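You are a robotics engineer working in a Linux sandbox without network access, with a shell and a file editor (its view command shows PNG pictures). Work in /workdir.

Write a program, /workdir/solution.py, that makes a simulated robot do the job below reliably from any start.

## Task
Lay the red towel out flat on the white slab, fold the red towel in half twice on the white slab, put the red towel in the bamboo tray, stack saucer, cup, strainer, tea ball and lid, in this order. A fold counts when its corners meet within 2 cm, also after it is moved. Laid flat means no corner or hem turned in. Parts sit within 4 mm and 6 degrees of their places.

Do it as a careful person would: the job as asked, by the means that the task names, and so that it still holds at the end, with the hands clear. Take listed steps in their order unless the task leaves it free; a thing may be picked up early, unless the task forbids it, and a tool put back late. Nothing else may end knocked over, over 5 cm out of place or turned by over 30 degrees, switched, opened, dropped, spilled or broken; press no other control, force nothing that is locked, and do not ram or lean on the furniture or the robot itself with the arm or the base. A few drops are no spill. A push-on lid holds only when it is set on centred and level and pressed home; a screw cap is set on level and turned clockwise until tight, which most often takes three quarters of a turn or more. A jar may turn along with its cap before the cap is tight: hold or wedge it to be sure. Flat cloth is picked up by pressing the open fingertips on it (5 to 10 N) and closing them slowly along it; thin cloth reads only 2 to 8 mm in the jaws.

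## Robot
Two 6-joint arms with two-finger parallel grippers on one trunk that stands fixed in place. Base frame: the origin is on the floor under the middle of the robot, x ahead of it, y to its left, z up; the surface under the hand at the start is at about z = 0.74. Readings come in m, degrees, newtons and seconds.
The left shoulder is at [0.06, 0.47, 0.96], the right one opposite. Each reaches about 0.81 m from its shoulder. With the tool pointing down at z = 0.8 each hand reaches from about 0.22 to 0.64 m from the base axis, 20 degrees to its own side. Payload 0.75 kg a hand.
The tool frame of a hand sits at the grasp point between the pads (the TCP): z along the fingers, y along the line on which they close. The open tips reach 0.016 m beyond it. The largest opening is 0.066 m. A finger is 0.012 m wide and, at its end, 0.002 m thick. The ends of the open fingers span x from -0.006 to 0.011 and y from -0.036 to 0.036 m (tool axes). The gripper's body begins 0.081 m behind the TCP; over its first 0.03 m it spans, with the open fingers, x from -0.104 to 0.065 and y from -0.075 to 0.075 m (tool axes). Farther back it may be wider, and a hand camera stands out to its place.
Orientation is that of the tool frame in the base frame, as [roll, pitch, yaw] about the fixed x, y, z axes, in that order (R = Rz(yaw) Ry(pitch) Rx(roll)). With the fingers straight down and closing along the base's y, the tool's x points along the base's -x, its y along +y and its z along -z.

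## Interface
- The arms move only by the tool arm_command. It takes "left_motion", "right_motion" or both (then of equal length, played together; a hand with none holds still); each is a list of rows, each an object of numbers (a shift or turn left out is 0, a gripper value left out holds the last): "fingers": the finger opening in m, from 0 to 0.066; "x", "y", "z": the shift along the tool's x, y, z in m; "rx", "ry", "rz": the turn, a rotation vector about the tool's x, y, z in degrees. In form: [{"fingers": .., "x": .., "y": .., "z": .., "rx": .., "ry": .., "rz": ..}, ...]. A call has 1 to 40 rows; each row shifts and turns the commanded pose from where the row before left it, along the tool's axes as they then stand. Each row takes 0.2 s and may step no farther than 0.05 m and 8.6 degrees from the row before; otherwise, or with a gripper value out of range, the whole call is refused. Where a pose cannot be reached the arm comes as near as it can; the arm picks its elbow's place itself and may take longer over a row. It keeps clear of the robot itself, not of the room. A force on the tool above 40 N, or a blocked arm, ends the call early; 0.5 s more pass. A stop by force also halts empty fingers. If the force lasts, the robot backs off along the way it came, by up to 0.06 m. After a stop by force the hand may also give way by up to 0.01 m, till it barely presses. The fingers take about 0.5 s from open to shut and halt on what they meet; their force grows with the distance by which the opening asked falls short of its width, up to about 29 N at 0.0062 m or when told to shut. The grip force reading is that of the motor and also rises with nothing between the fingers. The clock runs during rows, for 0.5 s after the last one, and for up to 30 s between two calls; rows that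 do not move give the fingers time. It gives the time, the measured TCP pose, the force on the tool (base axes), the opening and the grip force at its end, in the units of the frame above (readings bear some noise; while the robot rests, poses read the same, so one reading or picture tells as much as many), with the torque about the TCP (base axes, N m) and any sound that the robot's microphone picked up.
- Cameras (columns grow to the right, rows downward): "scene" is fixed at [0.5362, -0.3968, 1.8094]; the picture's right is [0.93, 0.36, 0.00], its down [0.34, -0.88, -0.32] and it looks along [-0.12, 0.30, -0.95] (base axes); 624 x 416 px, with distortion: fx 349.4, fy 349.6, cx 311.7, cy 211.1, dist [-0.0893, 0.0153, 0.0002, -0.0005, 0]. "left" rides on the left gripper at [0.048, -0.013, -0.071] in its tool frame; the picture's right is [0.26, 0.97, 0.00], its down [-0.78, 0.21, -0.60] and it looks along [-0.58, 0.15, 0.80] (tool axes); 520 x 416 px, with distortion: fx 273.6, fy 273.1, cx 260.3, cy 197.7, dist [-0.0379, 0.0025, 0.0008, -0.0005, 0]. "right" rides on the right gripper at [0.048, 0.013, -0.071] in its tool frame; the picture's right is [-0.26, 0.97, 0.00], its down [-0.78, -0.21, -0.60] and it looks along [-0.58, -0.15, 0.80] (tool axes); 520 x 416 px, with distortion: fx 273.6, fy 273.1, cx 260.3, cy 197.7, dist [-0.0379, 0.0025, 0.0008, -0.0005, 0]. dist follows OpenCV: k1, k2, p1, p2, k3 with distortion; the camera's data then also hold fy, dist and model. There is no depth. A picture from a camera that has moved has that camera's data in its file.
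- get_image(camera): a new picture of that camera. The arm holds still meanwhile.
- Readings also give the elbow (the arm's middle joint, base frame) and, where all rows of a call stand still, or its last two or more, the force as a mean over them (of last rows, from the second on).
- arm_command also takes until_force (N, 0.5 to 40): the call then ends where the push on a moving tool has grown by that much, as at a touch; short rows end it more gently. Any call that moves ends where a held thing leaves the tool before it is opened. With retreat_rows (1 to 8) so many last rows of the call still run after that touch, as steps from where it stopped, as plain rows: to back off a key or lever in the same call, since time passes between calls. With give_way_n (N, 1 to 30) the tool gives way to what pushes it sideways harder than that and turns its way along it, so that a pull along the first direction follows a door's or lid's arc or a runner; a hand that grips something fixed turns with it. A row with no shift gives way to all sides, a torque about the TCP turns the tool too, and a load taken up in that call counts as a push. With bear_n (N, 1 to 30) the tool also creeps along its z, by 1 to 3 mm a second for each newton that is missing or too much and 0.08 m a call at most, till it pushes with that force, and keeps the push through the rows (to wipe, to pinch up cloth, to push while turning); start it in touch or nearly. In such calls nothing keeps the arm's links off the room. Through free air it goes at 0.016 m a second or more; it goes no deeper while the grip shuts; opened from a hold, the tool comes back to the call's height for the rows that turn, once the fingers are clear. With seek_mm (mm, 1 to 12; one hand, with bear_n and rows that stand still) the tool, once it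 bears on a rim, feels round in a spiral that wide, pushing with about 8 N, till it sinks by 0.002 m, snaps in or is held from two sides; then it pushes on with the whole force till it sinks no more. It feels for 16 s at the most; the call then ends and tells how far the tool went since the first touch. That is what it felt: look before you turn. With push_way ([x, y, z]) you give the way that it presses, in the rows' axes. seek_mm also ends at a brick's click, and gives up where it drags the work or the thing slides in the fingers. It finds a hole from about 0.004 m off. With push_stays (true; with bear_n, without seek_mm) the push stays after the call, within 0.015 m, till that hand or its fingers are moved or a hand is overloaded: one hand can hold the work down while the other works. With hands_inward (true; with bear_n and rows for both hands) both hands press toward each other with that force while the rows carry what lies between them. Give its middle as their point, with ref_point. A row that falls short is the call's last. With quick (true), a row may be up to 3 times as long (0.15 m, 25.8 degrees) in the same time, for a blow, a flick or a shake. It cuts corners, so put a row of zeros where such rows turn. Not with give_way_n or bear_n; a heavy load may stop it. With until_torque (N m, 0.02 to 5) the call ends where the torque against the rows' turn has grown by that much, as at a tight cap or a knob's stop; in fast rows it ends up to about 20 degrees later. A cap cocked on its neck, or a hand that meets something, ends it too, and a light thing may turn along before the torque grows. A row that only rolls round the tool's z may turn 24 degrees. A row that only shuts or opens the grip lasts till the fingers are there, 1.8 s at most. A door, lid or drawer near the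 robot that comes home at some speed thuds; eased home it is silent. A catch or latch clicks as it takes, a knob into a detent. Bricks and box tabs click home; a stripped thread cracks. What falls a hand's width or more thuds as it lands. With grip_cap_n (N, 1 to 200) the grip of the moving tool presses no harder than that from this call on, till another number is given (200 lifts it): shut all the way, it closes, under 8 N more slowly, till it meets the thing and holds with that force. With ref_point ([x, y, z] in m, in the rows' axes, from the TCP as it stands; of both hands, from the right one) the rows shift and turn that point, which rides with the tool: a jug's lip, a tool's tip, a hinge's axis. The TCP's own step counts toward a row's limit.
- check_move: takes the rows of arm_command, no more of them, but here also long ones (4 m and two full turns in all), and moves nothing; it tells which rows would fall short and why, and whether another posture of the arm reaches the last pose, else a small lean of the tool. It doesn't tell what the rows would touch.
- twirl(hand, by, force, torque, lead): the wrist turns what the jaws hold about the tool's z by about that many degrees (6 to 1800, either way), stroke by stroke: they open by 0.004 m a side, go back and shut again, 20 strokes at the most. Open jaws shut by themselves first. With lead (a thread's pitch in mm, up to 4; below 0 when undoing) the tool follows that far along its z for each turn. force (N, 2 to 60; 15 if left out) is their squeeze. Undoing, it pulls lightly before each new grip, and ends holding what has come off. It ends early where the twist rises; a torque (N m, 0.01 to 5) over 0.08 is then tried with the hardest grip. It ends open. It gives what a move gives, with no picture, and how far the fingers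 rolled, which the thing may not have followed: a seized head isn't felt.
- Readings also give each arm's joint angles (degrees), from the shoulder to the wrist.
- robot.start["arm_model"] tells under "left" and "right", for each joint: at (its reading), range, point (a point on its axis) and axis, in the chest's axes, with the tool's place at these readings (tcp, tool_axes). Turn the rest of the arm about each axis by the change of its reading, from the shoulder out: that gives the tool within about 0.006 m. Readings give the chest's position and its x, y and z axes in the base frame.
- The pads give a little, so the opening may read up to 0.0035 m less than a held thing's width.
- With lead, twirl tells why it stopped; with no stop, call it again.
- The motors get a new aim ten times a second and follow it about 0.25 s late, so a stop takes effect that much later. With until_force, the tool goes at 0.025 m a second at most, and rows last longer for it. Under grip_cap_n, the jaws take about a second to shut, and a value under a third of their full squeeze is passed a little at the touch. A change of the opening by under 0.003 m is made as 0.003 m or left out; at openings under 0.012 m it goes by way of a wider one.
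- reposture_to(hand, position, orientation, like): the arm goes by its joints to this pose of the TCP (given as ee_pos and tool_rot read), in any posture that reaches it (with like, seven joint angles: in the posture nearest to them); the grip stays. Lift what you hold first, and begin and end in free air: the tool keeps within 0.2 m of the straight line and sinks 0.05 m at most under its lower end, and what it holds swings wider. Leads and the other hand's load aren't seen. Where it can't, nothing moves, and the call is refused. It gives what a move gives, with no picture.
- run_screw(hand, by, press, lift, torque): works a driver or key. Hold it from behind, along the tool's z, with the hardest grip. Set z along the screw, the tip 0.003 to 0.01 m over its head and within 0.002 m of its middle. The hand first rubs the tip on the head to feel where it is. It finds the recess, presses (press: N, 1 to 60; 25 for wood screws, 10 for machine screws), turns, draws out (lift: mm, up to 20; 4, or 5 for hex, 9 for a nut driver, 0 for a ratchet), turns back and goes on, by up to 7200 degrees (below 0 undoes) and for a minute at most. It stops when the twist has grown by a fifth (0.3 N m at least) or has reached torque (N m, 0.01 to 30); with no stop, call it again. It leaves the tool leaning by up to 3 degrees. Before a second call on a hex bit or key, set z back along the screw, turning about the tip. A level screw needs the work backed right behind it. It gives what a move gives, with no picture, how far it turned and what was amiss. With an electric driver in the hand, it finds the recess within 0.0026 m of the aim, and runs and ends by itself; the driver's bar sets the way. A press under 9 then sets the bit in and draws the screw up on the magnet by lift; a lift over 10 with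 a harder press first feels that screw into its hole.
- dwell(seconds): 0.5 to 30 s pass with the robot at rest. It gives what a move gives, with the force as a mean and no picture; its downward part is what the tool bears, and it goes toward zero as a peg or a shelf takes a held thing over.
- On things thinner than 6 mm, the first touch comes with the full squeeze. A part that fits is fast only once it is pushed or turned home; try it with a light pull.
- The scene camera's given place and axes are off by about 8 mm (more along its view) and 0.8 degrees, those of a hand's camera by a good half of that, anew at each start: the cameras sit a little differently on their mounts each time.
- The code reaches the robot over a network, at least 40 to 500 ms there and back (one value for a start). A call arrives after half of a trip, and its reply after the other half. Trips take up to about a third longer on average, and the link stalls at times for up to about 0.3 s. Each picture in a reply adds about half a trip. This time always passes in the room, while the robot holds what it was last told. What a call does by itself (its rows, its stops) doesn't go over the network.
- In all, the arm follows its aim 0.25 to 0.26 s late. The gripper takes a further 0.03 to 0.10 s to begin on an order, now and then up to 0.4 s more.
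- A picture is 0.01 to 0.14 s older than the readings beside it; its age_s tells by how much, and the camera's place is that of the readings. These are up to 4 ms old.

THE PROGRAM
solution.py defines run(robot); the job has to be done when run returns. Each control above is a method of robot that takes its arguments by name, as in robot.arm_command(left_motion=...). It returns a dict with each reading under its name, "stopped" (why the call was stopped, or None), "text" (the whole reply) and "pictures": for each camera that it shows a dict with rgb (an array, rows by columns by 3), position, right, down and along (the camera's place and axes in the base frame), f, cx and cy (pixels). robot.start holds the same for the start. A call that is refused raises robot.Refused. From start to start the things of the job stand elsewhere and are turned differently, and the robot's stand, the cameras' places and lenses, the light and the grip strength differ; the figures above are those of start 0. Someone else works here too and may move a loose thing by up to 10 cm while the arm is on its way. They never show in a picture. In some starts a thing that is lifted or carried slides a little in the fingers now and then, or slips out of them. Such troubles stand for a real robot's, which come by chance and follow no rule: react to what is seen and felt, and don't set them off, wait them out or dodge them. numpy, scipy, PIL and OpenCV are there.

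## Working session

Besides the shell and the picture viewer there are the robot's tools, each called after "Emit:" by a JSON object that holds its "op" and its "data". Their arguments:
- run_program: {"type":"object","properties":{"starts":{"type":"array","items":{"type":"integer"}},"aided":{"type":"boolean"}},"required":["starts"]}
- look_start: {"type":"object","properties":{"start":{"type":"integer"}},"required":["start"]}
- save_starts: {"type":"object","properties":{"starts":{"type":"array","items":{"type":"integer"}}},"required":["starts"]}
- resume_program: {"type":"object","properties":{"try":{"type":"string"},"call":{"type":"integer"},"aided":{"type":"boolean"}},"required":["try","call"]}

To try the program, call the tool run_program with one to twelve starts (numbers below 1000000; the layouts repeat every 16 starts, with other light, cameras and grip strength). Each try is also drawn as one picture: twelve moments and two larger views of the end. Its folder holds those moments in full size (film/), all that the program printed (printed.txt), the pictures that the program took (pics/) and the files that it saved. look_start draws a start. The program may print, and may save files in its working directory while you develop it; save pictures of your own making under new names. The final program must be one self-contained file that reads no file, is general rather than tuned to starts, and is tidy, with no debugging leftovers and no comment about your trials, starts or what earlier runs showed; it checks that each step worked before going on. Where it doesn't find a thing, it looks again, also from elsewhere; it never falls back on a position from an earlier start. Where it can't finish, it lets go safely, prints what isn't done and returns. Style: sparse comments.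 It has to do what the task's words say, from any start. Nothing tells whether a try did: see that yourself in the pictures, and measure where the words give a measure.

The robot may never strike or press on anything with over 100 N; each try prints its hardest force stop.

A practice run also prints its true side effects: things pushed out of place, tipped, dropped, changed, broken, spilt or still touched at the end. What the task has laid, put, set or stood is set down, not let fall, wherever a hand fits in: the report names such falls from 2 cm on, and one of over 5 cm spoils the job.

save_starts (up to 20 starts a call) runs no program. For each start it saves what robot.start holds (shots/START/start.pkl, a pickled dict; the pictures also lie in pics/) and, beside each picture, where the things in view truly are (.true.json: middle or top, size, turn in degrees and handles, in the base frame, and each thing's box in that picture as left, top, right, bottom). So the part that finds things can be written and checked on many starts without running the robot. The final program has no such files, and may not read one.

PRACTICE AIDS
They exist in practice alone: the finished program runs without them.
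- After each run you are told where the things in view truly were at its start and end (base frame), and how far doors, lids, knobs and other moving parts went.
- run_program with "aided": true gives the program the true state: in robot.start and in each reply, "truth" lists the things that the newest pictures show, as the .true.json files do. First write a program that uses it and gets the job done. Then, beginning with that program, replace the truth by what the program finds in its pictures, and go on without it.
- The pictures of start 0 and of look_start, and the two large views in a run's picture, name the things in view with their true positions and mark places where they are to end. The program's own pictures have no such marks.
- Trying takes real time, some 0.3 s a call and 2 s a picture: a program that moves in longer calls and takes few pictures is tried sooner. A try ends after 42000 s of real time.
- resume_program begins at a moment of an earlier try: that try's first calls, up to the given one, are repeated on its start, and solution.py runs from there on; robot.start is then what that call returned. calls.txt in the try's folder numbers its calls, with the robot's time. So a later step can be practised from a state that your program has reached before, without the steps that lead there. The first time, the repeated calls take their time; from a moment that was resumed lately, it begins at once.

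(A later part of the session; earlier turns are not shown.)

```bash
cd /workdir && cat src/base.py src/tray.py
```

```text
from functools import cached_property

import numpy as np
import cv2
from scipy import ndimage, optimize
from scipy.spatial.transform import Rotation as Rot

TIP = np.array([0.003, 0.0, 0.016])     # middle of the fingertips, tool axes
UPPER, FORE, WRIST = np.array([0.0595, 0.0, 0.3]), 0.3, 0.2
LOW = np.radians([-170, -100, 24, -170, 16, -172])
HIGH = np.radians([170, 68, 174, 170, 123, 172])
BAND = np.radians([0.12, 0.7, 0.4, 0.25, 0.22, 0.15])      # how far friction holds a joint behind its order
STIFF = np.array([45.0, 160, 140, 12, 35, 12])              # N m a radian
BODY_BALLS = [(x, y, -0.089, 0.017) for x in (-0.014, 0.014) for y in (-0.06, -0.03, 0, 0.03, 0.06)] + \
             [(-0.085, 0, -0.115, 0.031), (-0.045, 0, -0.125, 0.02), (0, 0, -0.125, 0.032), (0, 0, -0.16, 0.032)]
FINGER_BALLS = [(0.003, 0.001, 0.011, 0.006), (0.002, 0.005, -0.004, 0.011), (0.001, 0.008, -0.027, 0.018), (0, 0.008, -0.055, 0.027)]
SHUT_FINGERS = np.array([(x, s * y, z) for s in (-1, 1) for xs, y, z in (((-2, 9), 4, 16), ((-12, 14), 17, -14), ((-28, 26), 42, -45)) for x in xs]) / 1000
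OPEN = 0.066
SLAB = (0.4, 0.5)
UP = np.array([0.0, 0.0, 1.0])


class Trouble(Exception):
    pass


class Slip(Exception):
    pass


# ---------------------------------------------------------------- geometry

def unit(v):
    v = np.asarray(v, float)
    return v / max(np.linalg.norm(v), 1e-9)


def dist(a, b):
    return float(np.linalg.norm(np.asarray(a)[:2] - np.asarray(b)[:2]))


def heading(v):
    return np.degrees(np.arctan2(v[1], v[0]))


def direction(deg):
    return np.array([np.cos(np.radians(deg)), np.sin(np.radians(deg)), 0.0])


def wrap(angle, period=360.0):
    return (angle + period / 2) % period - period / 2


def at(p, z):
    return np.array([p[0], p[1], z], float)


def about_y(a):
    c, s = np.cos(a), np.sin(a)
    return np.array([[c, 0, s], [0, 1, 0], [-s, 0, c]])


def about_z(a):
    c, s = np.cos(a), np.sin(a)
    return np.array([[c, -s, 0], [s, c, 0], [0, 0, 1]])


def turned(vector):
    return cv2.Rodrigues(np.array(vector, float))[0]


def turn_between(Ra, Rb):
    return Rot.from_matrix(Ra.T @ Rb).as_rotvec()


def tool(yaw, tilt=0.0, spin=0.0):
    """Fingers down, leaning by tilt toward the heading yaw and closing across it, then spun about their own axis."""
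    return about_z(np.radians(yaw)) @ about_y(np.radians(180 - tilt)) @ about_z(np.radians(spin))


# ---------------------------------------------------------------- arms

class Hand:
    """Poses are those of the fingertips' middle; joint vectors are in radians, without the offsets the motors don't see."""

    def __init__(self, name, start):
        self.name, self.side = name, 1.0 if name == 'left' else -1.0
        self.shoulder = np.array(start['chest position'], float) + start['arm_model'][name]['point'][1]
        self.offset, self.shift = np.zeros(6), np.zeros(3)
        self.mount = self.load = None
        self.read(start)
        self.order = self.aim = self.slack = self.q

    def links(self, q):
        upper = about_z(q[0]) @ about_y(q[1])
        fore = upper @ about_y(q[2])
        R = fore @ about_z(q[3]) @ about_y(q[4]) @ about_z(q[5])
        elbow = self.shoulder + self.shift + upper @ UPPER
        wrist = elbow + FORE * fore[:, 2]
        return elbow, wrist, wrist + WRIST * R[:, 2], R

    def forward(self, q):
        _, _, tcp, R = self.links(q)
        return tcp + R @ TIP, R

    def inverse(self, tip, R, near):
        w = tip - R @ TIP - WRIST * R[:, 2] - self.shoulder - self.shift
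        upper, crook = np.linalg.norm(UPPER), np.arctan2(UPPER[0], UPPER[2])
        bend = np.arccos(np.clip((w @ w - upper ** 2 - FORE ** 2) / (2 * upper * FORE), -1, 1))
        rise = np.arctan2(np.hypot(w[0], w[1]), w[2]) - np.arctan2(FORE * np.sin(bend), upper + FORE * np.cos(bend))
        arm = [np.arctan2(w[1], w[0]), rise - crook, bend + crook]
        M = (about_z(arm[0]) @ about_y(arm[1] + arm[2])).T @ R
        a, b, c = np.arctan2(M[1, 2], M[0, 2]), np.arccos(np.clip(M[2, 2], -1, 1)), np.arctan2(M[2, 1], -M[2, 0])
        return near + wrap(np.array(arm + [a, b, c]) - near, 2 * np.pi)

    def read(self, reply):
        n, s = self.name, -self.side
        j = reply[n + '_joint angles']
        R = Rot.from_euler('xyz', reply[n + '_tool_rot'], degrees=True).as_matrix()
        rough = np.radians([s * j[0], j[1], j[3], s * j[4], j[5], s * j[6]])
        fine = self.inverse(reply[n + '_ee_pos'] + self.shift + R @ TIP, R, rough)
        self.q = fine if np.abs(fine - rough).max() < 0.01 else rough
        self.gap, self.grip, self.force = reply[n + '_finger_gap'], reply[n + '_grip_force'], np.array(reply[n + '_ft_force'], float)

    def order_for(self, aim, gain=1.0):
        """The order that brings the joints to aim: friction holds each a dead band behind its order, at slack."""
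        change = aim - self.slack
        moves = np.abs(change) > 0.15 * BAND
        self.slack = np.where(moves, self.slack + change, self.slack)
        self.order = np.where(moves, self.slack + np.sign(change) * BAND - (1 - gain) * change, self.order)
        self.aim = aim
        return self.order

    def row(self, a, b):
        (_, _, p, R), (_, _, p2, R2) = self.links(a), self.links(b)
        return [*map(float, R.T @ (p2 - p)), *map(float, np.degrees(turn_between(R, R2)))]

    def pushing(self, q, force):
        """The aim at which the soft joints push with this force where the fingertips are held up at q."""
        tip = self.forward(q)[0]
        return q + np.array([(self.forward(q + 1e-4 * e)[0] - tip) @ force for e in np.eye(6)]) / 1e-4 / STIFF

    @property
    def pose(self):
        return self.forward(self.q + self.offset)

    @property
    def tip(self):
        return self.pose[0]

    @property
    def goal(self):
        return self.forward(self.aim + self.offset)

    def bearing(self, p):
        return heading(np.asarray(p)[:2] - self.shoulder[:2])

    def reaches(self, tip, R, spare=0.0):
        q = self.inverse(np.asarray(tip, float), R, np.array([0, 0, 1, 0, 1.0, 0]))
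        return bool(np.all(q > LOW + np.radians(spare)) and np.all(q < HIGH - np.radians(spare)))

    def tilt_for(self, tip, yaw, wish=0.0):
        """The tilt nearest to wish with which tip is reached with ease, or None."""
        tilts = sorted(np.arange(-45.0, 80.0), key=lambda t: abs(t - wish))
        return next((t for t in tilts if self.reaches(tip, tool(yaw, t), 4)), None)

    def lean(self, tip, yaw=None, wish=0.0):
        yaw = self.bearing(tip) if yaw is None else yaw
        tilt = self.tilt_for(tip, yaw, wish)
        if tilt is None:
            raise Trouble(f'the {self.name} hand does not reach {np.round(tip, 2)}')
        return tool(yaw, tilt)

    def ease(self, tip, R, spare=4.0):
        """R, leant toward or away from the shoulder by as little as the reach needs."""
        axis = np.cross(direction(self.bearing(tip)), UP)
        for tilt in sorted(np.radians(np.arange(-60.0, 80.0, 2)), key=abs):
            if self.reaches(tip, turned(tilt * axis) @ R, spare):
                return turned(tilt * axis) @ R
        raise Trouble(f'the {self.name} hand does not reach {np.round(tip, 2)}')

    def balls(self, tip, R, gap=OPEN):
        """Centres and radii of balls that fill the hand and the forearm."""
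        fingers = [(x, s * (gap / 2 + y), z, r) for s in (-1, 1) for x, y, z, r in FINGER_BALLS]
        own = np.array(BODY_BALLS + fingers + [(0.05, -0.013 * self.side, -0.073, 0.017)])
        elbow, wrist, tcp, _ = self.links(self.inverse(np.asarray(tip, float), R, np.array([0, 0, 1, 0, 1.0, 0])))
        return np.r_[tcp + own[:, :3] @ R.T, np.linspace(wrist, elbow, 7)], np.r_[own[:, 3], [0.035] * 7]


def space(a, b):
    """Least distance between two sets of balls."""
    return float((np.linalg.norm(a[0][:, None] - b[0], axis=2) - a[1][:, None] - b[1]).min())


class Rig:
    def __init__(self, robot):
        self.robot = robot
        self.left, self.right = Hand('left', robot.start), Hand('right', robot.start)
        self.hands = (self.left, self.right)
        self.last = robot.start
        self.table = 0.74
        self.scene = self.slab = self.slab_yaw = self.border = self.tray_home = None
        self.white, self.leeway = {}, 0.0

    def command(self, **arguments):
        """True if all rows were played."""
        try:
            self.last = self.robot.arm_command(**arguments)
        except self.robot.Refused:
            print('!! refused', sys.exc_info()[1]) #D
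            return False
        for h in self.hands:
            h.read(self.last)
        return not (self.last['stopped'] or 'short by' in self.last['text'])

    def spacing(self, steps):
        states = {h: steps.get(h, (h.q, None)) for h in self.hands}
        return space(*(h.balls(*h.forward(q + h.offset), opening or h.gap) for h, (q, opening) in states.items()))

    def send(self, tracks, free=True, gain=1.0, **options):
        """tracks: hand -> [(joints, opening)], one a row. True if all rows were played."""
        rows, longest = {h: [] for h in tracks}, np.array([0.045, 7.8]) * (3.28 if options.get('quick') else 1)
        if min(self.spacing(dict(zip(tracks, steps))) for steps in zip(*tracks.values())) < min(self.spacing({}) - 0.004, 0):
            raise Trouble('the hands would meet')
        for steps in zip(*tracks.values()):
            before = {h: h.order for h in tracks}
            moves = {h: h.order_for(aim, gain) - before[h] for h, (aim, _) in zip(tracks, steps)}
            for n in range(1, 200):
                parts = [[h.row(before[h] + moves[h] * k / n, before[h] + moves[h] * (k + 1) / n) for k in range(n)] for h in tracks]
                if np.all(np.linalg.norm(np.reshape(parts, (-1, 2, 3)), axis=2) < longest):
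                    break
            for h, own, (_, opening) in zip(tracks, parts, steps):
                grip = {} if opening is None else {'fingers': float(np.clip(opening, 0, OPEN))}
                rows[h] += [dict(zip(('x', 'y', 'z', 'rx', 'ry', 'rz'), row), **grip) for row in own]
        played = all(self.command(**{h.name + '_motion': r[k:k + 40] for h, r in rows.items()}, **options) for k in range(0, len(rows[h]), 40))
        for h in tracks:
            if not played:
                h.order = h.aim = h.slack = h.q
            elif free:
                h.order, h.slack = h.order + h.q - h.slack, h.q
        return played

    def go(self, goals, step=0.03, turn=6.0, rest=0, press=0.0, slant=0.0, **options):
        """goals: hand -> (tip, rotation, opening) or a list of such; None keeps a value. The hands move together."""
        goals = {h: g if isinstance(g, list) else [g] for h, g in goals.items()}
        tracks = {h: [] for h in goals}
        now = {h: h.goal for h in goals}
        for k in range(len(next(iter(goals.values())))):
            legs, n = {}, 1
            for h, g in goals.items():
                tip, R, opening = (tuple(g[k]) + (None, None))[:3]
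                tip, R = now[h][0] if tip is None else np.asarray(tip, float), now[h][1] if R is None else R
                legs[h] = (*now[h], tip, turn_between(now[h][1], R), opening)
                n = max(n, np.linalg.norm(tip - now[h][0]) / step, np.degrees(np.linalg.norm(legs[h][3])) / turn)
                now[h] = (tip, R)
            n = int(np.ceil(n - 1e-6))
            for h, (a, Ra, b, w, opening) in legs.items():
                for i in range(1, n + 1):
                    near, tip = (tracks[h][-1][0] if tracks[h] else h.aim) + h.offset, a + (b - a) * i / n
                    q = h.inverse(tip, h.ease(tip, Ra @ turned(w * i / n), 0), near)
                    tracks[h].append((q - h.offset, opening))
        if press:
            tracks, options['free'] = {h: [(h.pushing(q, press * (slant - UP)), opening) for q, opening in t] for h, t in tracks.items()}, False
        return self.send({h: t + [t[-1]] * rest for h, t in tracks.items()}, **options)

    def settle(self, hands, within=0.0015, tries=3, height=None):
        """Repeats the last aim till the fingertips are there, within that much aside and that height."""
        for _ in range(tries):
            off = [h for h in hands if dist(h.tip, h.goal[0]) > within or abs(h.tip[2] - h.goal[0][2]) > (height or within)]
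            if off:
                self.send({h: [(h.aim, None)] * 2 for h in off}, gain=0.5)

    def fingers(self, hands, opening, **options):
        """Moves only the fingers, and waits till they stand."""
        for _ in range(6):
            before = [h.gap for h in hands]
            self.command(**{h.name + '_motion': [{'fingers': float(opening)}] for h in hands}, **options)
            if all(abs(h.gap - gap) < 0.0004 or abs(h.gap - opening) < 0.001 for h, gap in zip(hands, before)):
                break

    def picture(self, camera):
        return self.robot.get_image(camera=camera)['pictures'][camera]

    def look(self, hand=None):
        return self.place(View(self.picture(hand.name if hand else 'scene'), hand))

    def place(self, view):
        hand = view.hand
        if self.scene is None:
            return view
        view.white = self.white[hand]
        view.clear = np.ones(view.rgb.shape[:2], np.uint8)
        if hand:
            _, _, tcp, R = hand.links(hand.q + hand.offset)
            view.p, view.R = tcp + R @ hand.mount[0], R @ hand.mount[1]
            if hand.gap > 0.02:
                view.clear[hand.fingers] = 0
            else:
                cv2.fillConvexPoly(view.clear, cv2.convexHull(view.pixels(tcp + SHUT_FINGERS @ R.T).astype(np.int32)), 0)
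        else:
            view.p, view.R = self.scene
        return view


# ---------------------------------------------------------------- the tray

TRAY, WALL = (0.26, 0.2), 0.007


def find_box(top, mask, size):
    """Centre and heading of the rectangle of this size that mask fills best, and how well (1 at most)."""
    n = len(mask)
    inner = tuple(int(round(s / top.step)) | 1 for s in size[::-1])
    outer = tuple(s + 2 * int(0.012 / top.step) for s in inner)
    best = (-1.0, None, 0.0)
    for steps in (np.arange(-88.0, 90, 4), np.arange(-3, 3.1, 0.5)):
        for yaw in best[2] + steps:
            M = cv2.getRotationMatrix2D((n / 2, n / 2), -yaw, 1)
            level = cv2.warpAffine(mask.astype(np.float32), M, (n, n))
            a, b = (cv2.boxFilter(level, -1, k, normalize=False, borderType=cv2.BORDER_CONSTANT) for k in (inner, outer))
            score = a / np.prod(inner) - 0.5 * (b - a) / (np.prod(outer) - np.prod(inner))
            if score.max() > best[0]:
                spot = np.argwhere(score > score.max() - 0.005).mean(0)
                best = (score.max(), top.places(cv2.invertAffineTransform(M) @ [spot[1], spot[0], 1]), yaw)
    return best[1], wrap(best[2] + 30, 180) - 30, best[0]


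def tray_in(view, around):
    top = Top(view, around + 0.018 * UP, 0.4, 0.003)
    wood = top.seen & bamboo(cv2.GaussianBlur(top.rgb, (0, 0), 1))
    filled = ndimage.binary_fill_holes(top.shaped(wood | top.cloth, cv2.MORPH_CLOSE, 0.012))
    filled &= ndimage.distance_transform_edt(~top.shaped(wood, cv2.MORPH_OPEN, 0.009)) * top.step < 0.09
    centre, yaw, fit = find_box(top, np.where(top.seen, filled * (1 - 0.3 * top.cloth), 0.4), TRAY)
    print('   tray', centre, yaw, round(fit, 2)) #D
    return (at(centre, around[2]), yaw) if fit > 0.55 else None


def find_tray(rig):
    """Centre of the tray and heading of its long side."""
    h, beside = rig.right, rig.slab - [0, 0.38, 0]
    rough = tray_in(rig.look(), beside)
    spots = [rough[0] if rough else beside, beside + [0.1, -0.12, 0], beside + [0, 0.15, 0]]
    for _ in range(6):
        spot = spots.pop(0)
        rig.go({h: (*carry(h, spot + [-0.08, 0, 0.33], 0, 0), OPEN)}, rest=1)
        found = tray_in(rig.look(h), spot)
        if found and dist(found[0], spot) < 0.04:
            return found
        spots = [found[0]] + spots if found else spots + [spot]
    raise Trouble('the tray was not found')


def slide_tray(rig, goal, within):
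    """Draws the tray by the middle of its right rim to goal (centre, heading)."""
    h = rig.right
    for _ in range(5):
        now = find_tray(rig)
        if dist(now[0], goal[0]) < within and abs(now[1] - goal[1]) < 6:
            return
        stages = [[a + share * (b - a) for a, b in zip(now, goal)] for share in np.linspace(0, 1, 5)]
        (p, R), *path = [(c - (TRAY[1] - WALL) / 2 * direction(yaw + 90) + 0.011 * UP, tool(yaw)) for c, yaw in stages]
        rig.go({h: [(p + 0.1 * UP, R, 0.036), (p + 0.03 * UP,)]})
        rig.settle([h], 0.003)
        rig.go({h: (p,)}, step=0.012, free=False)
        rig.fingers([h], 0)
        if 0.003 < h.gap < 0.012:
            rig.tray_home = rig.tray_home or now
            rig.go({h: [(p + 0.002 * UP, R) for p, R in path]}, step=0.02, turn=4, free=False)
        rig.fingers([h], 0.024)
        rig.go({h: (h.goal[0] + 0.1 * UP,)})
    raise Trouble('the tray could not be moved')


def aside(rig):
    """The tray's place while the towel is worked on."""
    return np.array([max(rig.slab[0] - 0.1, 0.36), min(-0.52, rig.slab[1] - 0.48), rig.table]), TOWARD
```

```bash
cd /workdir
T=spun,pinched,raised,hang,touch,steered,before,shut,entry,down python3 d3.py 172 | grep '=='; cat d3.py; grep -h -A1 CHECK runs/172_start*/mine.txt | grep -v '^--' | cut -c1-260
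```

```text
== spun x [ 196.  197. -197. -196.] y [66. 67. 66. 66.] z [5. 2. 2. 8.] all [396, 395, 398, 396, 394, 397, 394, 397, 398, 396, 393]
== pinched x [ 95.  78. -81. -38.] y [32. 18. 68. 65.] z [ 5.  6.  3. 12.] all [348, 353, 360, 356, 36, 344, 348, 343, 466, 356, 112, 108, 106, 359, 355, 354, 355, 17, 458, 356, 21, 23, 202, 356]
== raised x [ 172.  173. -170. -168.] y [67. 68. 74. 75.] z [5. 2. 2. 7.] all [340, 341, 349, 342, 347, 350, 344, 346, 347, 348, 346]
== hang x [-296. -306. -310. -321.] y [27. 17. 70. 91.] z [58. 56. 53. 72.] all [33, 47, 25, 22, 463, 114, 38, 20, 46, 55, 453, 23, 34]
== touch x [-181. -198. -203. -187.] y [ 41.  26.  84. 102.] z [ 9. 13. 13. 18.] all [25, 23, 19, 22, 444, 109, 30, 15, 17, 33, 429, 18, 25]
== steered x [-161. -177. -180. -170.] y [61. 49. 47. 65.] z [1. 2. 4. 9.] all [36, 21, 15, 22, 117, 31, 15, 15, 34, 21, 25]
== before x [-152. -167. -171. -164.] y [64. 61. 59. 67.] z [1. 2. 4. 9.] all [20, 15, 23, 30, 17, 14, 36, 20, 24]
== shut x [-158. -172. -176. -169.] y [64. 60. 59. 67.] z [1. 2. 4. 9.] all [20, 15, 23, 30, 16, 15, 36, 19, 25]
== entry x [-156. -171. -174. -167.] y [57. 53. 51. 59.] z [1. 2. 5. 9.] all [22, 16, 23, 30, 16, 15, 36, 19, 24]
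== down x [-109. -115. -115. -110.] y [58. 55. 54. 60.] z [ 7. 11. 15. 18.] all [19, 10, 20, 22, 8, 13, 20, 17, 17]
import sys,glob,re,numpy as np
rows={}
for pat in sys.argv[1:]:
  for f in sorted(glob.glob(f'runs/{pat}_start*/mine.txt')):
    ev=[]
    for l in open(f):
        m=re.match(r'(\w+) t=\d+ pairs.* all (\d+) (\[\[.*?\]\])(.*)',l)
        if m: ev.append((m[1],int(m[2]),np.array(eval(m[3])),m[4]))
    idx=[i for i,e in enumerate(ev) if e[0]=='spun']+[len(ev)]
    for a,b in zip(idx,idx[1:]):
        E=ev[a:b]; E=E[:next((i for i,e in enumerate(E) if e[0]=='flat'),len(E))]
        if not any(e[0].startswith('laid') for e in E): continue
        c=E[0][2]; front=[i for i in range(4) if c[i,0]>0]
        fl=[e for e in ev[:a] if e[0]=='flat']
        if fl: top=[i for i in range(4) if fl[-1][2][i,0]<0]
        else: top=[0,1] if c[0,2]+c[1,2]>c[2,2]+c[3,2] else [2,3]
        o=[next(i for i in range(4) if (i in top)==t and (i in front)==fr) for t,fr in ((1,1),(0,1),(0,0),(1,0))]
        n=0
        for e in E:
            tag=e[0]
            if tag=='FOLD': n+=1; tag+=str(n)
            p=e[2][o]
            rows.setdefault(tag,[]).append((f[5:8]+'s'+f[14:-9],p,e[1],e[3]))
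import os
for tag,R in rows.items():
    if os.environ.get('T') and tag not in os.environ['T'].split(','): continue
    P=np.array([r[1] for r in R],float)
    print('==',tag,'x',P[:,:,0].mean(0).round(),'y',P[:,:,1].mean(0).round(),'z',P[:,:,2].mean(0).round(),'all',[r[2] for r in R])
    if os.environ.get('T'):
        for r in R: print('  ',r[0],' '.join(''.join('%5d'%v for v in r[1][:,k])+' |' for k in range(3)),r[2],r[3][:90])
CHECK True [[-1, -3, -1, -1], [2, 2, 2, 2]]
FOLD t=600 pairs 388 388 cross 5 6 all 392 [[64, 198, 4], [67, -190, 1], [65, -194, 5], [67, 194, 3]]
CHECK True [[1, 0, 1, 0], [1, 2, 2, 2]]
FOLD t=874 pairs 387 392 cross 9 3 all 392 [[65, 193, 8], [66, -194, 4], [65, -194, 1], [66, 198, 1]]
CHECK False [[7, 6, 3, -8], [5, 17, 22, 27]]
FOLD t=954 pairs 27 9 cross 33 13 all 36 [[-82, 80, 7], [-85, 54, 1], [-96, 48, 3], [-102, 54, 3]]
CHECK True [[5, 4, 2, 1], [4, 4, 4, 6]]
FOLD t=718 pairs 389 386 cross 9 14 all 391 [[66, -196, 9], [65, 193, 15], [64, 195, 1], [67, -191, 1]]
CHECK True [[6, 5, 6, 4], [4, 7, 8, 10]]
FOLD t=788 pairs 19 9 cross 7 20 all 20 [[-86, 62, 1], [-86, 68, 19], [-99, 57, 8], [-91, 61, 6]]
CHECK True [[8, 7, 6, -6], [6, 7, 6, 11]]
FOLD t=818 pairs 19 5 cross 6 15 all 19 [[-96, 63, 7], [-91, 66, 25], [-100, 60, 15], [-96, 62, 13]]
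CHECK True [[3, 4, 5, 4], [7, 7, 6, 9]]
FOLD t=447 pairs 393 393 cross 5 5 all 397 [[64, 198, 1], [63, -195, 3], [66, -199, 1], [67, 194, 1]]
CHECK True [[8, 8, 7, 0], [-1, 4, 7, 6]]
FOLD t=516 pairs 8 4 cross 7 15 all 15 [[-94, 68, 4], [-87, 66, 1], [-102, 62, 2], [-98, 62, 4]]
CHECK True [[8, 8, 6, 0], [5, 4, 5, 4]]
FOLD t=546 pairs 5 4 cross 6 11 all 11 [[-95, 70, 10], [-91, 69, 7], [-102, 67, 8], [-99, 66, 10]]
CHECK True [[1, 2, 1, -2], [5, 8, 8, 8]]
FOLD t=617 pairs 376 388 cross 9 22 all 392 [[65, 198, 1], [52, -178, 1], [66, -194, 6], [68, 194, 8]]
CHECK True [[3, 3, 2, 1], [8, 8, 6, 7]]
FOLD t=363 pairs 391 394 cross 2 5 all 395 [[63, 198, 2], [65, -193, 3], [68, -197, 1], [65, 197, 1]]
CHECK True [[6, 5, 3, -2], [7, 12, 11, 11]]
FOLD t=433 pairs 18 3 cross 15 20 all 23 [[-95, 66, 6], [-78, 61, 1], [-97, 55, 1], [-100, 53, 1]]
CHECK True [[4, 6, 7, 7], [6, 9, 13, 19]]
FOLD t=460 pairs 20 2 cross 19 5 all 20 [[-92, 77, 11], [-99, 59, 7], [-102, 63, 9], [-101, 61, 10]]
CHECK True [[7, 5, 5, 3], [5, 6, 6, 8]]
FOLD t=560 pairs 389 389 cross 5 7 all 394 [[67, 193, 3], [67, -196, 6], [65, -191, 1], [66, 198, 1]]
CHECK True [[-2, 1, 3, 1], [6, 6, 8, 8]]
FOLD t=464 pairs 389 387 cross 2 13 all 389 [[65, -195, 1], [65, 194, 1], [66, 192, 14], [66, -195, 3]]
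CHECK False [[0, 23, 32, 3], [0, 19, 38, -28]]
FOLD t=531 pairs 14 13 cross 104 105 all 116 [[-123, 5, 1], [-123, -9, 1], [-77, 85, 11], [-68, 94, 6]]
CHECK True [[-1, 1, 1, 1], [8, 6, 6, 8]]
FOLD t=872 pairs 389 389 cross 10 7 all 394 [[63, 198, 2], [65, -191, 7], [69, -196, 9], [63, 193, 11]]
CHECK True [[9, 10, 8, 6], [-4, 2, 9, 13]]
FOLD t=940 pairs 7 17 cross 16 30 all 30 [[-104, 60, 4], [-100, 55, 1], [-80, 77, 1], [-89, 65, 8]]
CHECK True [[12, 10, 7, 14], [-2, 0, 3, 2]]
FOLD t=968 pairs 8 14 cross 14 22 all 22 [[-104, 60, 13], [-102, 56, 7], [-90, 74, 7], [-91, 65, 17]]
CHECK True [[-1, 0, -1, -4], [2, 5, 4, 6]]
FOLD t=532 pairs 391 389 cross 2 2 all 391 [[67, 195, 2], [66, -196, 1], [66, -196, 3], [68, 193, 3]]
CHECK True [[4, 5, 4, 3], [-1, 2, -1, 2]]
FOLD t=605 pairs 6 14 cross 4 12 all 17 [[-97, 66, 7], [-92, 65, 4], [-82, 71, 1], [-93, 67, 7]]
CHECK True [[5, 7, 6, 7], [9, 4, 5, 6]]
FOLD t=635 pairs 3 7 cross 2 7 all 8 [[-96, 70, 14], [-96, 68, 12], [-92, 70, 7], [-94, 71, 14]]
CHECK True [[3, 1, -1, 1], [4, 3, 4, 3]]
FOLD t=470 pairs 388 390 cross 5 6 all 393 [[68, -194, 5], [63, 194, 8], [61, 199, 5], [70, -191, 1]]
CHECK True [[4, 5, 2, 0], [4, 4, 5, 7]]
FOLD t=557 pairs 14 9 cross 10 8 all 14 [[-84, 65, 1], [-91, 68, 13], [-97, 64, 9], [-94, 61, 1]]
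CHECK True [[4, 4, 4, 1], [4, 5, 8, 9]]
FOLD t=599 pairs 12 8 cross 5 6 all 13 [[-94, 66, 7], [-92, 70, 18], [-97, 68, 15], [-99, 64, 8]]
CHECK True [[-2, 1, -1, 3], [4, 4, 6, 6]]
FOLD t=388 pairs 391 389 cross 8 4 all 395 [[66, -199, 4], [68, 192, 1], [68, 196, 3], [64, -193, 9]]
CHECK True [[4, 3, 2, -3], [6, 9, 12, 11]]
FOLD t=461 pairs 12 36 cross 30 17 all 36 [[-90, 66, 1], [-97, 57, 4], [-91, 73, 3], [-67, 47, 1]]
CHECK True [[6, 5, 5, -5], [5, 7, 11, 17]]
FOLD t=492 pairs 10 20 cross 13 17 all 20 [[-95, 65, 20], [-98, 56, 24], [-94, 73, 23], [-93, 62, 7]]
CHECK True [[1, 1, 3, 4], [4, 4, 6, 6]]
FOLD t=376 pairs 388 393 cross 7 5 all 393 [[66, 194, 7], [65, -194, 3], [64, -199, 2], [69, 194, 1]]
CHECK True [[8, 6, 6, 2], [5, 6, 5, 7]]
FOLD t=455 pairs 19 7 cross 10 13 all 20 [[-96, 66, 10], [-79, 67, 1], [-92, 67, 1], [-99, 64, 1]]
CHECK True [[7, 7, 6, -6], [5, 4, 4, 5]]
FOLD t=490 pairs 16 12 cross 2 5 all 16 [[-97, 68, 23], [-93, 68, 8], [-98, 70, 9], [-98, 68, 21]]
CHECK True [[-1, 3, -1, -3], [4, 6, 6, 8]]
FOLD t=580 pairs 389 385 cross 5 11 all 389 [[66, -195, 1], [67, 194, 1], [68, 193, 12], [69, -192, 3]]
CHECK True [[7, 5, 5, 2], [1, 3, 4, 3]]
FOLD t=662 pairs 6 18 cross 19 17 all 24 [[-94, 63, 1], [-97, 57, 1], [-91, 68, 13], [-77, 71, 1]]
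CHECK True [[9, 4, 3, 3], [-2, 3, 4, 3]]
FOLD t=699 pairs 6 14 cross 12 15 all 16 [[-97, 67, 7], [-97, 62, 10], [-91, 70, 20], [-87, 74, 7]]
```

```bash
cd /workdir && cat src/cloth.py src/towel.py
```

```text
# ---------------------------------------------------------------- seeing the towel

LONG, SHORT = 0.39, 0.27
STRIP, PACKET = (LONG, SHORT / 2), (SHORT / 2, LONG / 2)


def redness(rgb):
    r, g, b = np.moveaxis(rgb, -1, 0)
    return (r - g - 1.35 * np.maximum(g - b, 0)) / (r + 0.08)


class Top:
    """What a view shows of a level square, as seen from above: rows run along x, columns along y."""

    def __init__(self, view, centre, half, step):
        self.view, self.step, self.origin = view, step, np.asarray(centre, float) - [half, half, 0]
        n = int(2 * half / step)
        pixels = view.pixels(self.places(np.stack(np.meshgrid(np.arange(n), np.arange(n)), -1))).astype(np.float32)
        self.rgb = cv2.remap(view.rgb, pixels, None, cv2.INTER_LINEAR).astype(np.float32) / view.white
        self.seen = cv2.remap(view.clear, pixels, None, cv2.INTER_NEAREST) > 0

    @cached_property
    def open(self):
        return self.shaped(self.seen, cv2.MORPH_ERODE, 0.008)

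    @cached_property
    def red(self):
        return redness(self.rgb)

    @cached_property
    def cloth(self):
        pink = self.shaped((self.red > 0.075) & (self.rgb[..., 0] - self.rgb[..., 1] > 0.03) & self.seen, cv2.MORPH_OPEN, 0.002)
        red = self.shaped(pink & (self.red > 0.3), cv2.MORPH_OPEN, 0.004)
        return ndimage.binary_fill_holes(ndimage.binary_propagation(red, mask=self.shaped(pink, cv2.MORPH_CLOSE, 0.012)))

    @cached_property
    def points(self):
        return self.places(np.argwhere(self.cloth)[:, ::-1])

    @cached_property
    def rim(self):
        """Points of the cloth's outline where it is in plain view, and the ways into the cloth from them."""
        pieces = [np.zeros((2, 0, 3))]
        for line in self.outlines():
            inward = np.cross(UP, np.roll(line, -5, 0) - np.roll(line, 5, 0)) / 0.01
            pieces.append(np.array([line, inward])[:, self.value(self.open, line) > 0.99])
        return np.concatenate(pieces, 1)

    def shaped(self, mask, how, width):
        n = int(width / self.step) | 1
        disc = cv2.getStructuringElement(cv2.MORPH_ELLIPSE, (n, n))
        return cv2.morphologyEx(mask.astype(np.uint8), how, disc, borderType=cv2.BORDER_CONSTANT, borderValue=0) > 0

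    def places(self, pixels):
        pixels = np.asarray(pixels, float)
        return self.origin + self.step * np.stack([pixels[..., 1], pixels[..., 0], 0 * pixels[..., 0]], -1)

    def pixels(self, places):
        return (np.asarray(places, float) - self.origin)[..., 1::-1] / self.step

    def value(self, image, places):
        return sample(image.astype(np.float32), self.pixels(places))

    def outlines(self):
        """Of each piece of cloth, counter-clockwise, a point a millimetre."""
        for line in cv2.findContours(self.cloth.astype(np.uint8), cv2.RETR_EXTERNAL, cv2.CHAIN_APPROX_NONE)[0]:
            if cv2.contourArea(line) * self.step ** 2 > 5e-4:
                line = self.places(ndimage.gaussian_filter1d(line[:, 0].astype(float), 0.8, axis=0, mode='wrap'))
                line = np.r_[line, line[:1]]
                way = np.r_[0, np.cumsum(np.linalg.norm(np.diff(line, axis=0), axis=1))]
                yield np.array([np.interp(np.arange(0, way[-1], 0.001), way, k) for k in line.T]).T

    def grain(self, places):
        """Heading of the stripes there, up to a quarter turn, and how clear it is."""
        smooth = cv2.GaussianBlur(self.red, (0, 0), 0.0008 / self.step)
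        slope = self.value(cv2.Sobel(smooth, -1, 0, 1), places) + 1j * self.value(cv2.Sobel(smooth, -1, 1, 0), places)
        total = np.sum(slope ** 4 / (np.abs(slope) ** 2 + 1e-9))
        return np.degrees(np.angle(total)) / 4, abs(total) / (np.sum(np.abs(slope) ** 2) + 1e-9)


def angles_of(line, span):
    """The inner angle at each point of an outline, between the points that many before and after it."""
    ahead, behind = np.roll(line, -span, 0) - line, np.roll(line, span, 0) - line
    return np.degrees(np.arctan2(np.cross(ahead, behind)[:, 2], np.sum(ahead * behind, 1))) % 360


def straight(points):
    """Middle and direction of the line through the points, and how far they stray from it."""
    middle = points.mean(0)
    way = np.linalg.svd(points - middle)[2][0]
    way *= np.sign(way @ (points[-1] - points[0]))
    return middle, way, float(np.sqrt(np.mean(np.cross(points - middle, way)[:, 2] ** 2)))


class Corner:
    """Where two straight edges of the outline meet. flaw is under 1 for a corner of the towel; ear is how much of its tip is missing."""

    def __init__(self, top, line, k):
        legs = [line[(k + s * np.arange(16, 46)) % len(line)] for s in (1, -1)]
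        legs = [leg[top.value(top.open, leg) > 0.99] for leg in legs]
        self.flaw, self.point = np.inf, line[k]
        if min(map(len, legs)) < 12:
            return
        (p, a, bent_a), (q, b, bent_b) = map(straight, legs)
        self.point = p + a * np.cross(q - p, b)[2] / (np.cross(a, b)[2] + 1e-9)
        self.edges, self.inward = (a, b), unit(a + b)
        self.ear = float(np.linalg.norm(line - self.point, axis=1).min())
        steps = np.arange(0.008, 0.05, 0.001)
        inside = self.point + steps[:, None, None] * a + steps[:, None] * b
        grain, clear = top.grain(inside[top.value(top.cloth & top.open, inside) > 0.99])
        self.flaws = np.array([abs(np.degrees(np.arccos(np.clip(a @ b, -1, 1))) - 90) / 20, max(bent_a, bent_b) / 0.002, self.ear / 0.022,
                               abs(wrap(grain - heading(self.inward) - 45, 90)) / 14, (1 - clear) / 0.7])
        self.flaw = float(self.flaws.max() + 0.1 * self.flaws.sum()) / 1.3


def find_corners(top):
    found = []
    for line in top.outlines():
        angle = angles_of(line, 28)
        peaks = (angle < 135) & (angle == ndimage.minimum_filter1d(angle, 35, mode='wrap')) & (top.value(top.open, line) > 0.99)
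        found += [Corner(top, line, k) for k in np.nonzero(peaks)[0]]
    return sorted((c for c in found if c.flaw < 3), key=lambda c: c.flaw)


def box_of(top):
    """Corners of the least rectangle round the cloth, counter-clockwise."""
    box = np.array([at(p, top.origin[2]) for p in cv2.boxPoints(cv2.minAreaRect(top.points[:, :2].astype(np.float32)))])
    return box if np.cross(box[1] - box[0], box[2] - box[1])[2] > 0 else box[::-1]


class Sheet:
    """The cloth as a four-cornered shape of this size (across, along the heading about yaw).

    Corners run counter-clockwise from the far left one, and each side follows its corner.
    lack is what each side falls short of its length, waist the same between the sides (along, across); depth runs through the middle."""

    def __init__(self, top, size=(LONG, SHORT), yaw=0.0):
        line, box = max(top.outlines(), key=len), box_of(top)
        self.share = len(top.points) * top.step ** 2 / np.prod(size)
        self.yaw = yaw + wrap(heading(box[1] - box[0]) - yaw, 90)
        ends = [int(np.argmax(line @ direction(self.yaw + turn))) for turn in (45, 135, 225, 315)]
        sides = [np.roll(line, -a, 0)[:(b - a) % len(line) + 1] - line[a] for a, b in zip(ends, np.roll(ends, -1))]
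        self.corners, self.angles = line[ends], ndimage.minimum_filter1d(angles_of(line, 20), 9, mode='wrap')[ends]
        self.lack = np.tile(size[::-1], 2) - [np.linalg.norm(side[-1]) for side in sides]
        self.dents = np.array([np.abs(np.cross(side, unit(side[-1]))[:, 2]).max() for side in sides])
        self.lines = [straight(start + side[len(side) // 6:len(side) - len(side) // 6])[:2] for start, side in zip(self.corners, sides)]
        self.waist = [size[1 - k] - abs((self.lines[1 - k][0] - self.lines[3 - k][0]) @ direction(self.yaw + 90 * k)) for k in (0, 1)]
        far = line - self.lines[3][0]
        self.depth = np.cross(self.lines[3][1], far)[np.abs(far @ self.lines[3][1]) < 0.03, 2].max(initial=0)
        k = int(size[0] > size[1])
        self.yaw = yaw + wrap(heading(self.lines[k][1] - self.lines[k + 2][1]) - yaw, 90)
        self.middle = at(sum((self.lines[1 - k][0] + self.lines[3 - k][0]) @ way / 2 * way for k in (0, 1) for way in [direction(self.yaw + 90 * k)]), line[0, 2])
        along, across = (line @ about_z(np.radians(self.yaw))).T[:2]
        self.excess = np.array([[np.ptp(a[np.abs(b - spot) < 0.008]) - length for spot in np.linspace(b.max() - 0.022, b.min() + 0.022, 4)]
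                                for a, b, length in ((along, across, size[1]), (across, along, size[0]))])
        print('   sheet %.3f yaw %.0f' % (self.share, self.yaw), self.angles.round(), (self.lack * 1000).round(), (self.dents * 1000).round(), (np.array(self.waist) * 1000).round(), round(self.depth * 1000)) #D


def edge_between(left, right):
    """Middle, heading into the cloth and width."""
    return (left + right) / 2, heading(left - right) - 90, dist(left, right)


# ---------------------------------------------------------------- handling the towel

BITE = 0.022        # how far inside a corner the fingers close


def holds(h):
    return 0.0007 < h.gap < 0.016


def other(rig, h):
    return rig.right if h is rig.left else rig.left


def nearer_hand(rig, p):
    return min(rig.hands, key=lambda h: dist(h.shoulder, p))


def nearest_x(rig):
    return max(rig.slab[0] - 0.2, 0.245)


def has_room(rig, points):
    """Whether a hand there keeps clear of the robot's stand and the tea things."""
    return (points[..., 0] > nearest_x(rig) - 0.015) & (points[..., 1] < rig.border - 0.03)


def carry(h, p, tilt=0.0, yaw=None):
    p = np.array(p, float)
    return p, h.lean(p, yaw, tilt)


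def draw(rig, path, **options):
    """Moves hands that hold the towel through these poses. Raises Slip if one loses it."""
    for _ in range(3):
        played = rig.go({h: [poses[h] for poses in path] for h in path[0]}, **options)
        if not all(holds(h) for h in path[0]):
            print('   SLIP', [(h.gap, h.tip) for h in path[0]]) #D
            raise Slip
        if played:
            break
        path = path[int(np.argmin([sum(np.linalg.norm(h.tip - poses[h][0]) for h in poses) for poses in path])):]


def with_towel(top):
    if not list(top.outlines()):
        raise Trouble('the towel was not found')
    return top


def overview(rig, height=0.001):
    return with_towel(Top(rig.look(), rig.slab + [0, -0.1, height], 0.56, 0.002))


def stand_back(rig, height=0.001):
    """An overview with the hands out of the way. Notes how far the tea things reach onto the slab."""
    park(rig)
    top = overview(rig, height)
    dark = (top.rgb[..., 0] < 0.6) & top.seen & ~top.shaped(top.cloth, cv2.MORPH_DILATE, 0.012)
    slab = cv2.fillConvexPoly(np.zeros(dark.shape, np.uint8), top.pixels(rectangle(rig.slab, rig.slab_yaw, SLAB, 0)).astype(np.int32), 1)
    patches, count = ndimage.label(top.shaped(dark & (slab > 0), cv2.MORPH_OPEN, 0.014))
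    spans = [top.places(np.argwhere(patches == k + 1)[:, ::-1])[:, 1] - rig.slab[1] for k in range(count)]
    rig.border = rig.slab[1] + max(min([0.24] + [y.min() for y in spans if y.max() > 0.235]), 0.12)
    return top


def facing(h, p, distance=0.12):
    """A pose from which the open fingers point at p."""
    tools = [tool(h.bearing(p), tilt) for tilt in sorted(range(-40, 60, 2), key=abs)]
    R = next((R for R in tools if h.reaches(p - distance * R[:, 2], R, 4)), None)
    if R is None:
        raise Slip
    return p - distance * R[:, 2], R, OPEN


def hover(rig, spots):
    """A close view of each hand's spot."""
    rig.go({h: facing(h, at(p, rig.table)) for h, p in spots.items()})
    return {h: Top(rig.look(h), at(p, rig.table + 0.001), 0.15, 0.001) for h, p in spots.items()}


def squeeze(rig, hands):
    """Jaws that meet soft cloth early stop with little force; shut anew, they press it flat."""
    for _ in range(2):
        weak = [h for h in hands if holds(h) and h.grip < 12]
        if weak:
            rig.go({h: (None, None, h.gap + 0.003) for h in weak}, free=False)
            rig.go({h: (None, None, 0) for h in weak}, rest=1, free=False)


def pinch(rig, poses, force=1.0):
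    """Gathers the cloth with the fingertips on the table, and eases off to shut them."""
    rig.go({h: [(p + 0.05 * UP, R, OPEN), (p + 0.012 * UP, R)] for h, (p, R) in poses.items()})
    rig.settle(poses, 0.002)
    rig.go({h: (p - 0.002 * UP, R) for h, (p, R) in poses.items()}, step=0.005, free=False)
    down = {h: h.aim for h in poses}
    e1 = {h: h.tip - poses[h][0] for h in poses} #D
    for _ in range(3):
        rows = int(max(h.gap for h in poses) / 0.009) + 1
        if rig.send({h: [(h.pushing(down[h], -force * UP), w) for w in [None, *np.linspace(h.gap, 0.014, rows + 1)[1:]]] for h in poses}, free=False):
            break
    for _ in range(3):
        if rig.send({h: [(down[h], 0)] * 2 for h in poses}, free=False):
            break
    g0 = {h: (h.gap, h.grip) for h in poses} #D
    squeeze(rig, poses)
    for h in poses: print('  pinch', h.name, poses[h][0][:2], 'tilt %.0f' % np.degrees(np.arccos(-poses[h][1][2, 2])), 'down', (e1[h] * 1000).round(1), 'shut', ((h.tip - poses[h][0]) * 1000).round(1), 'gap', h.gap, h.grip, g0[h], 't', rig.last['clock']) #D
    return all(holds(h) for h in poses)


def let_go(rig, hands):
    rig.go({h: [(None, None, max(h.gap, 0.012)), (None, None, max(h.gap, 0.024)), (h.tip + 0.05 * UP,),
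                (*carry(h, at(h.tip, max(h.tip[2] + 0.05, rig.table + 0.12))), OPEN)] for h in hands}, step=0.02)


def put_down(rig):
    """Draws what the hands hold down onto the table and lets go."""
    holding = [h for h in rig.hands if holds(h)]
    for hands in [h for h in rig.hands if h not in holding], holding:
        if hands and hands is holding and hands[0].tip[2] > rig.table + 0.04:
            middle = np.mean([h.tip for h in hands], 0)
            end = at([0.3 if middle[0] > 0.42 else 0.5, 0.06 * sum(h.side for h in hands) - 0.02], rig.table + 0.03)
            rig.go({h: (h.tip + end - middle,) for h in hands}, step=0.02, free=False)
        if hands:
            rig.fingers(hands, 0.03)
            rig.go({h: (at(h.tip, max(h.tip[2], rig.table + 0.14)),) for h in hands})
            park(rig, hands)


def slide(rig, start, goal, spots):
    """Moves the towel from start to goal (centre, heading) under fingertips pressed on each hand's spot (ahead, left)."""
    def poses(share, height):
        centre, yaw = (a + share * (b - a) for a, b in zip(start, goal))
        taut = 1 + 0.04 * share * (len(spots) - 1)
        places = {h: at(centre + ahead * direction(yaw) + taut * left * direction(yaw + 90), rig.table + height) for h, (ahead, left) in spots.items()}
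        return {h: (p, h.ease(p, tool(yaw - (start[1] + goal[1]) / 2 - 45 * h.side), 1), 0.03) for h, p in places.items()}

    for height in (0.08, 0.015):
        rig.go(poses(0, height))
    rig.go(poses(0, -0.004), step=0.006, free=False)
    rig.go({h: [poses(share, -0.004)[h] for share in (0.33, 0.67, 1)] for h in spots}, step=0.01, free=False)
    rig.go(poses(1, 0.06), step=0.015)


def pull(rig, sheet, shift):
    """Draws the spread towel along the table by its leading side. Gives it as it lies then."""
    centre, spot = sheet.corners.mean(0), unit(at(shift, 0)) * [0.07, 0.15, 0]
    slide(rig, (centre, 0.0), (centre + shift + 0.008 * unit(shift), 0.0), {nearer_hand(rig, centre + spot + shift): spot[:2]})
    return Sheet(stand_back(rig))


def turn_strip(rig, strip, centre, yaw):
    slide(rig, (strip.middle, strip.yaw), (centre, yaw), {h: (0, 0.13 * h.side) for h in rig.hands})
    return Sheet(stand_back(rig, 0.004), STRIP, yaw)
```

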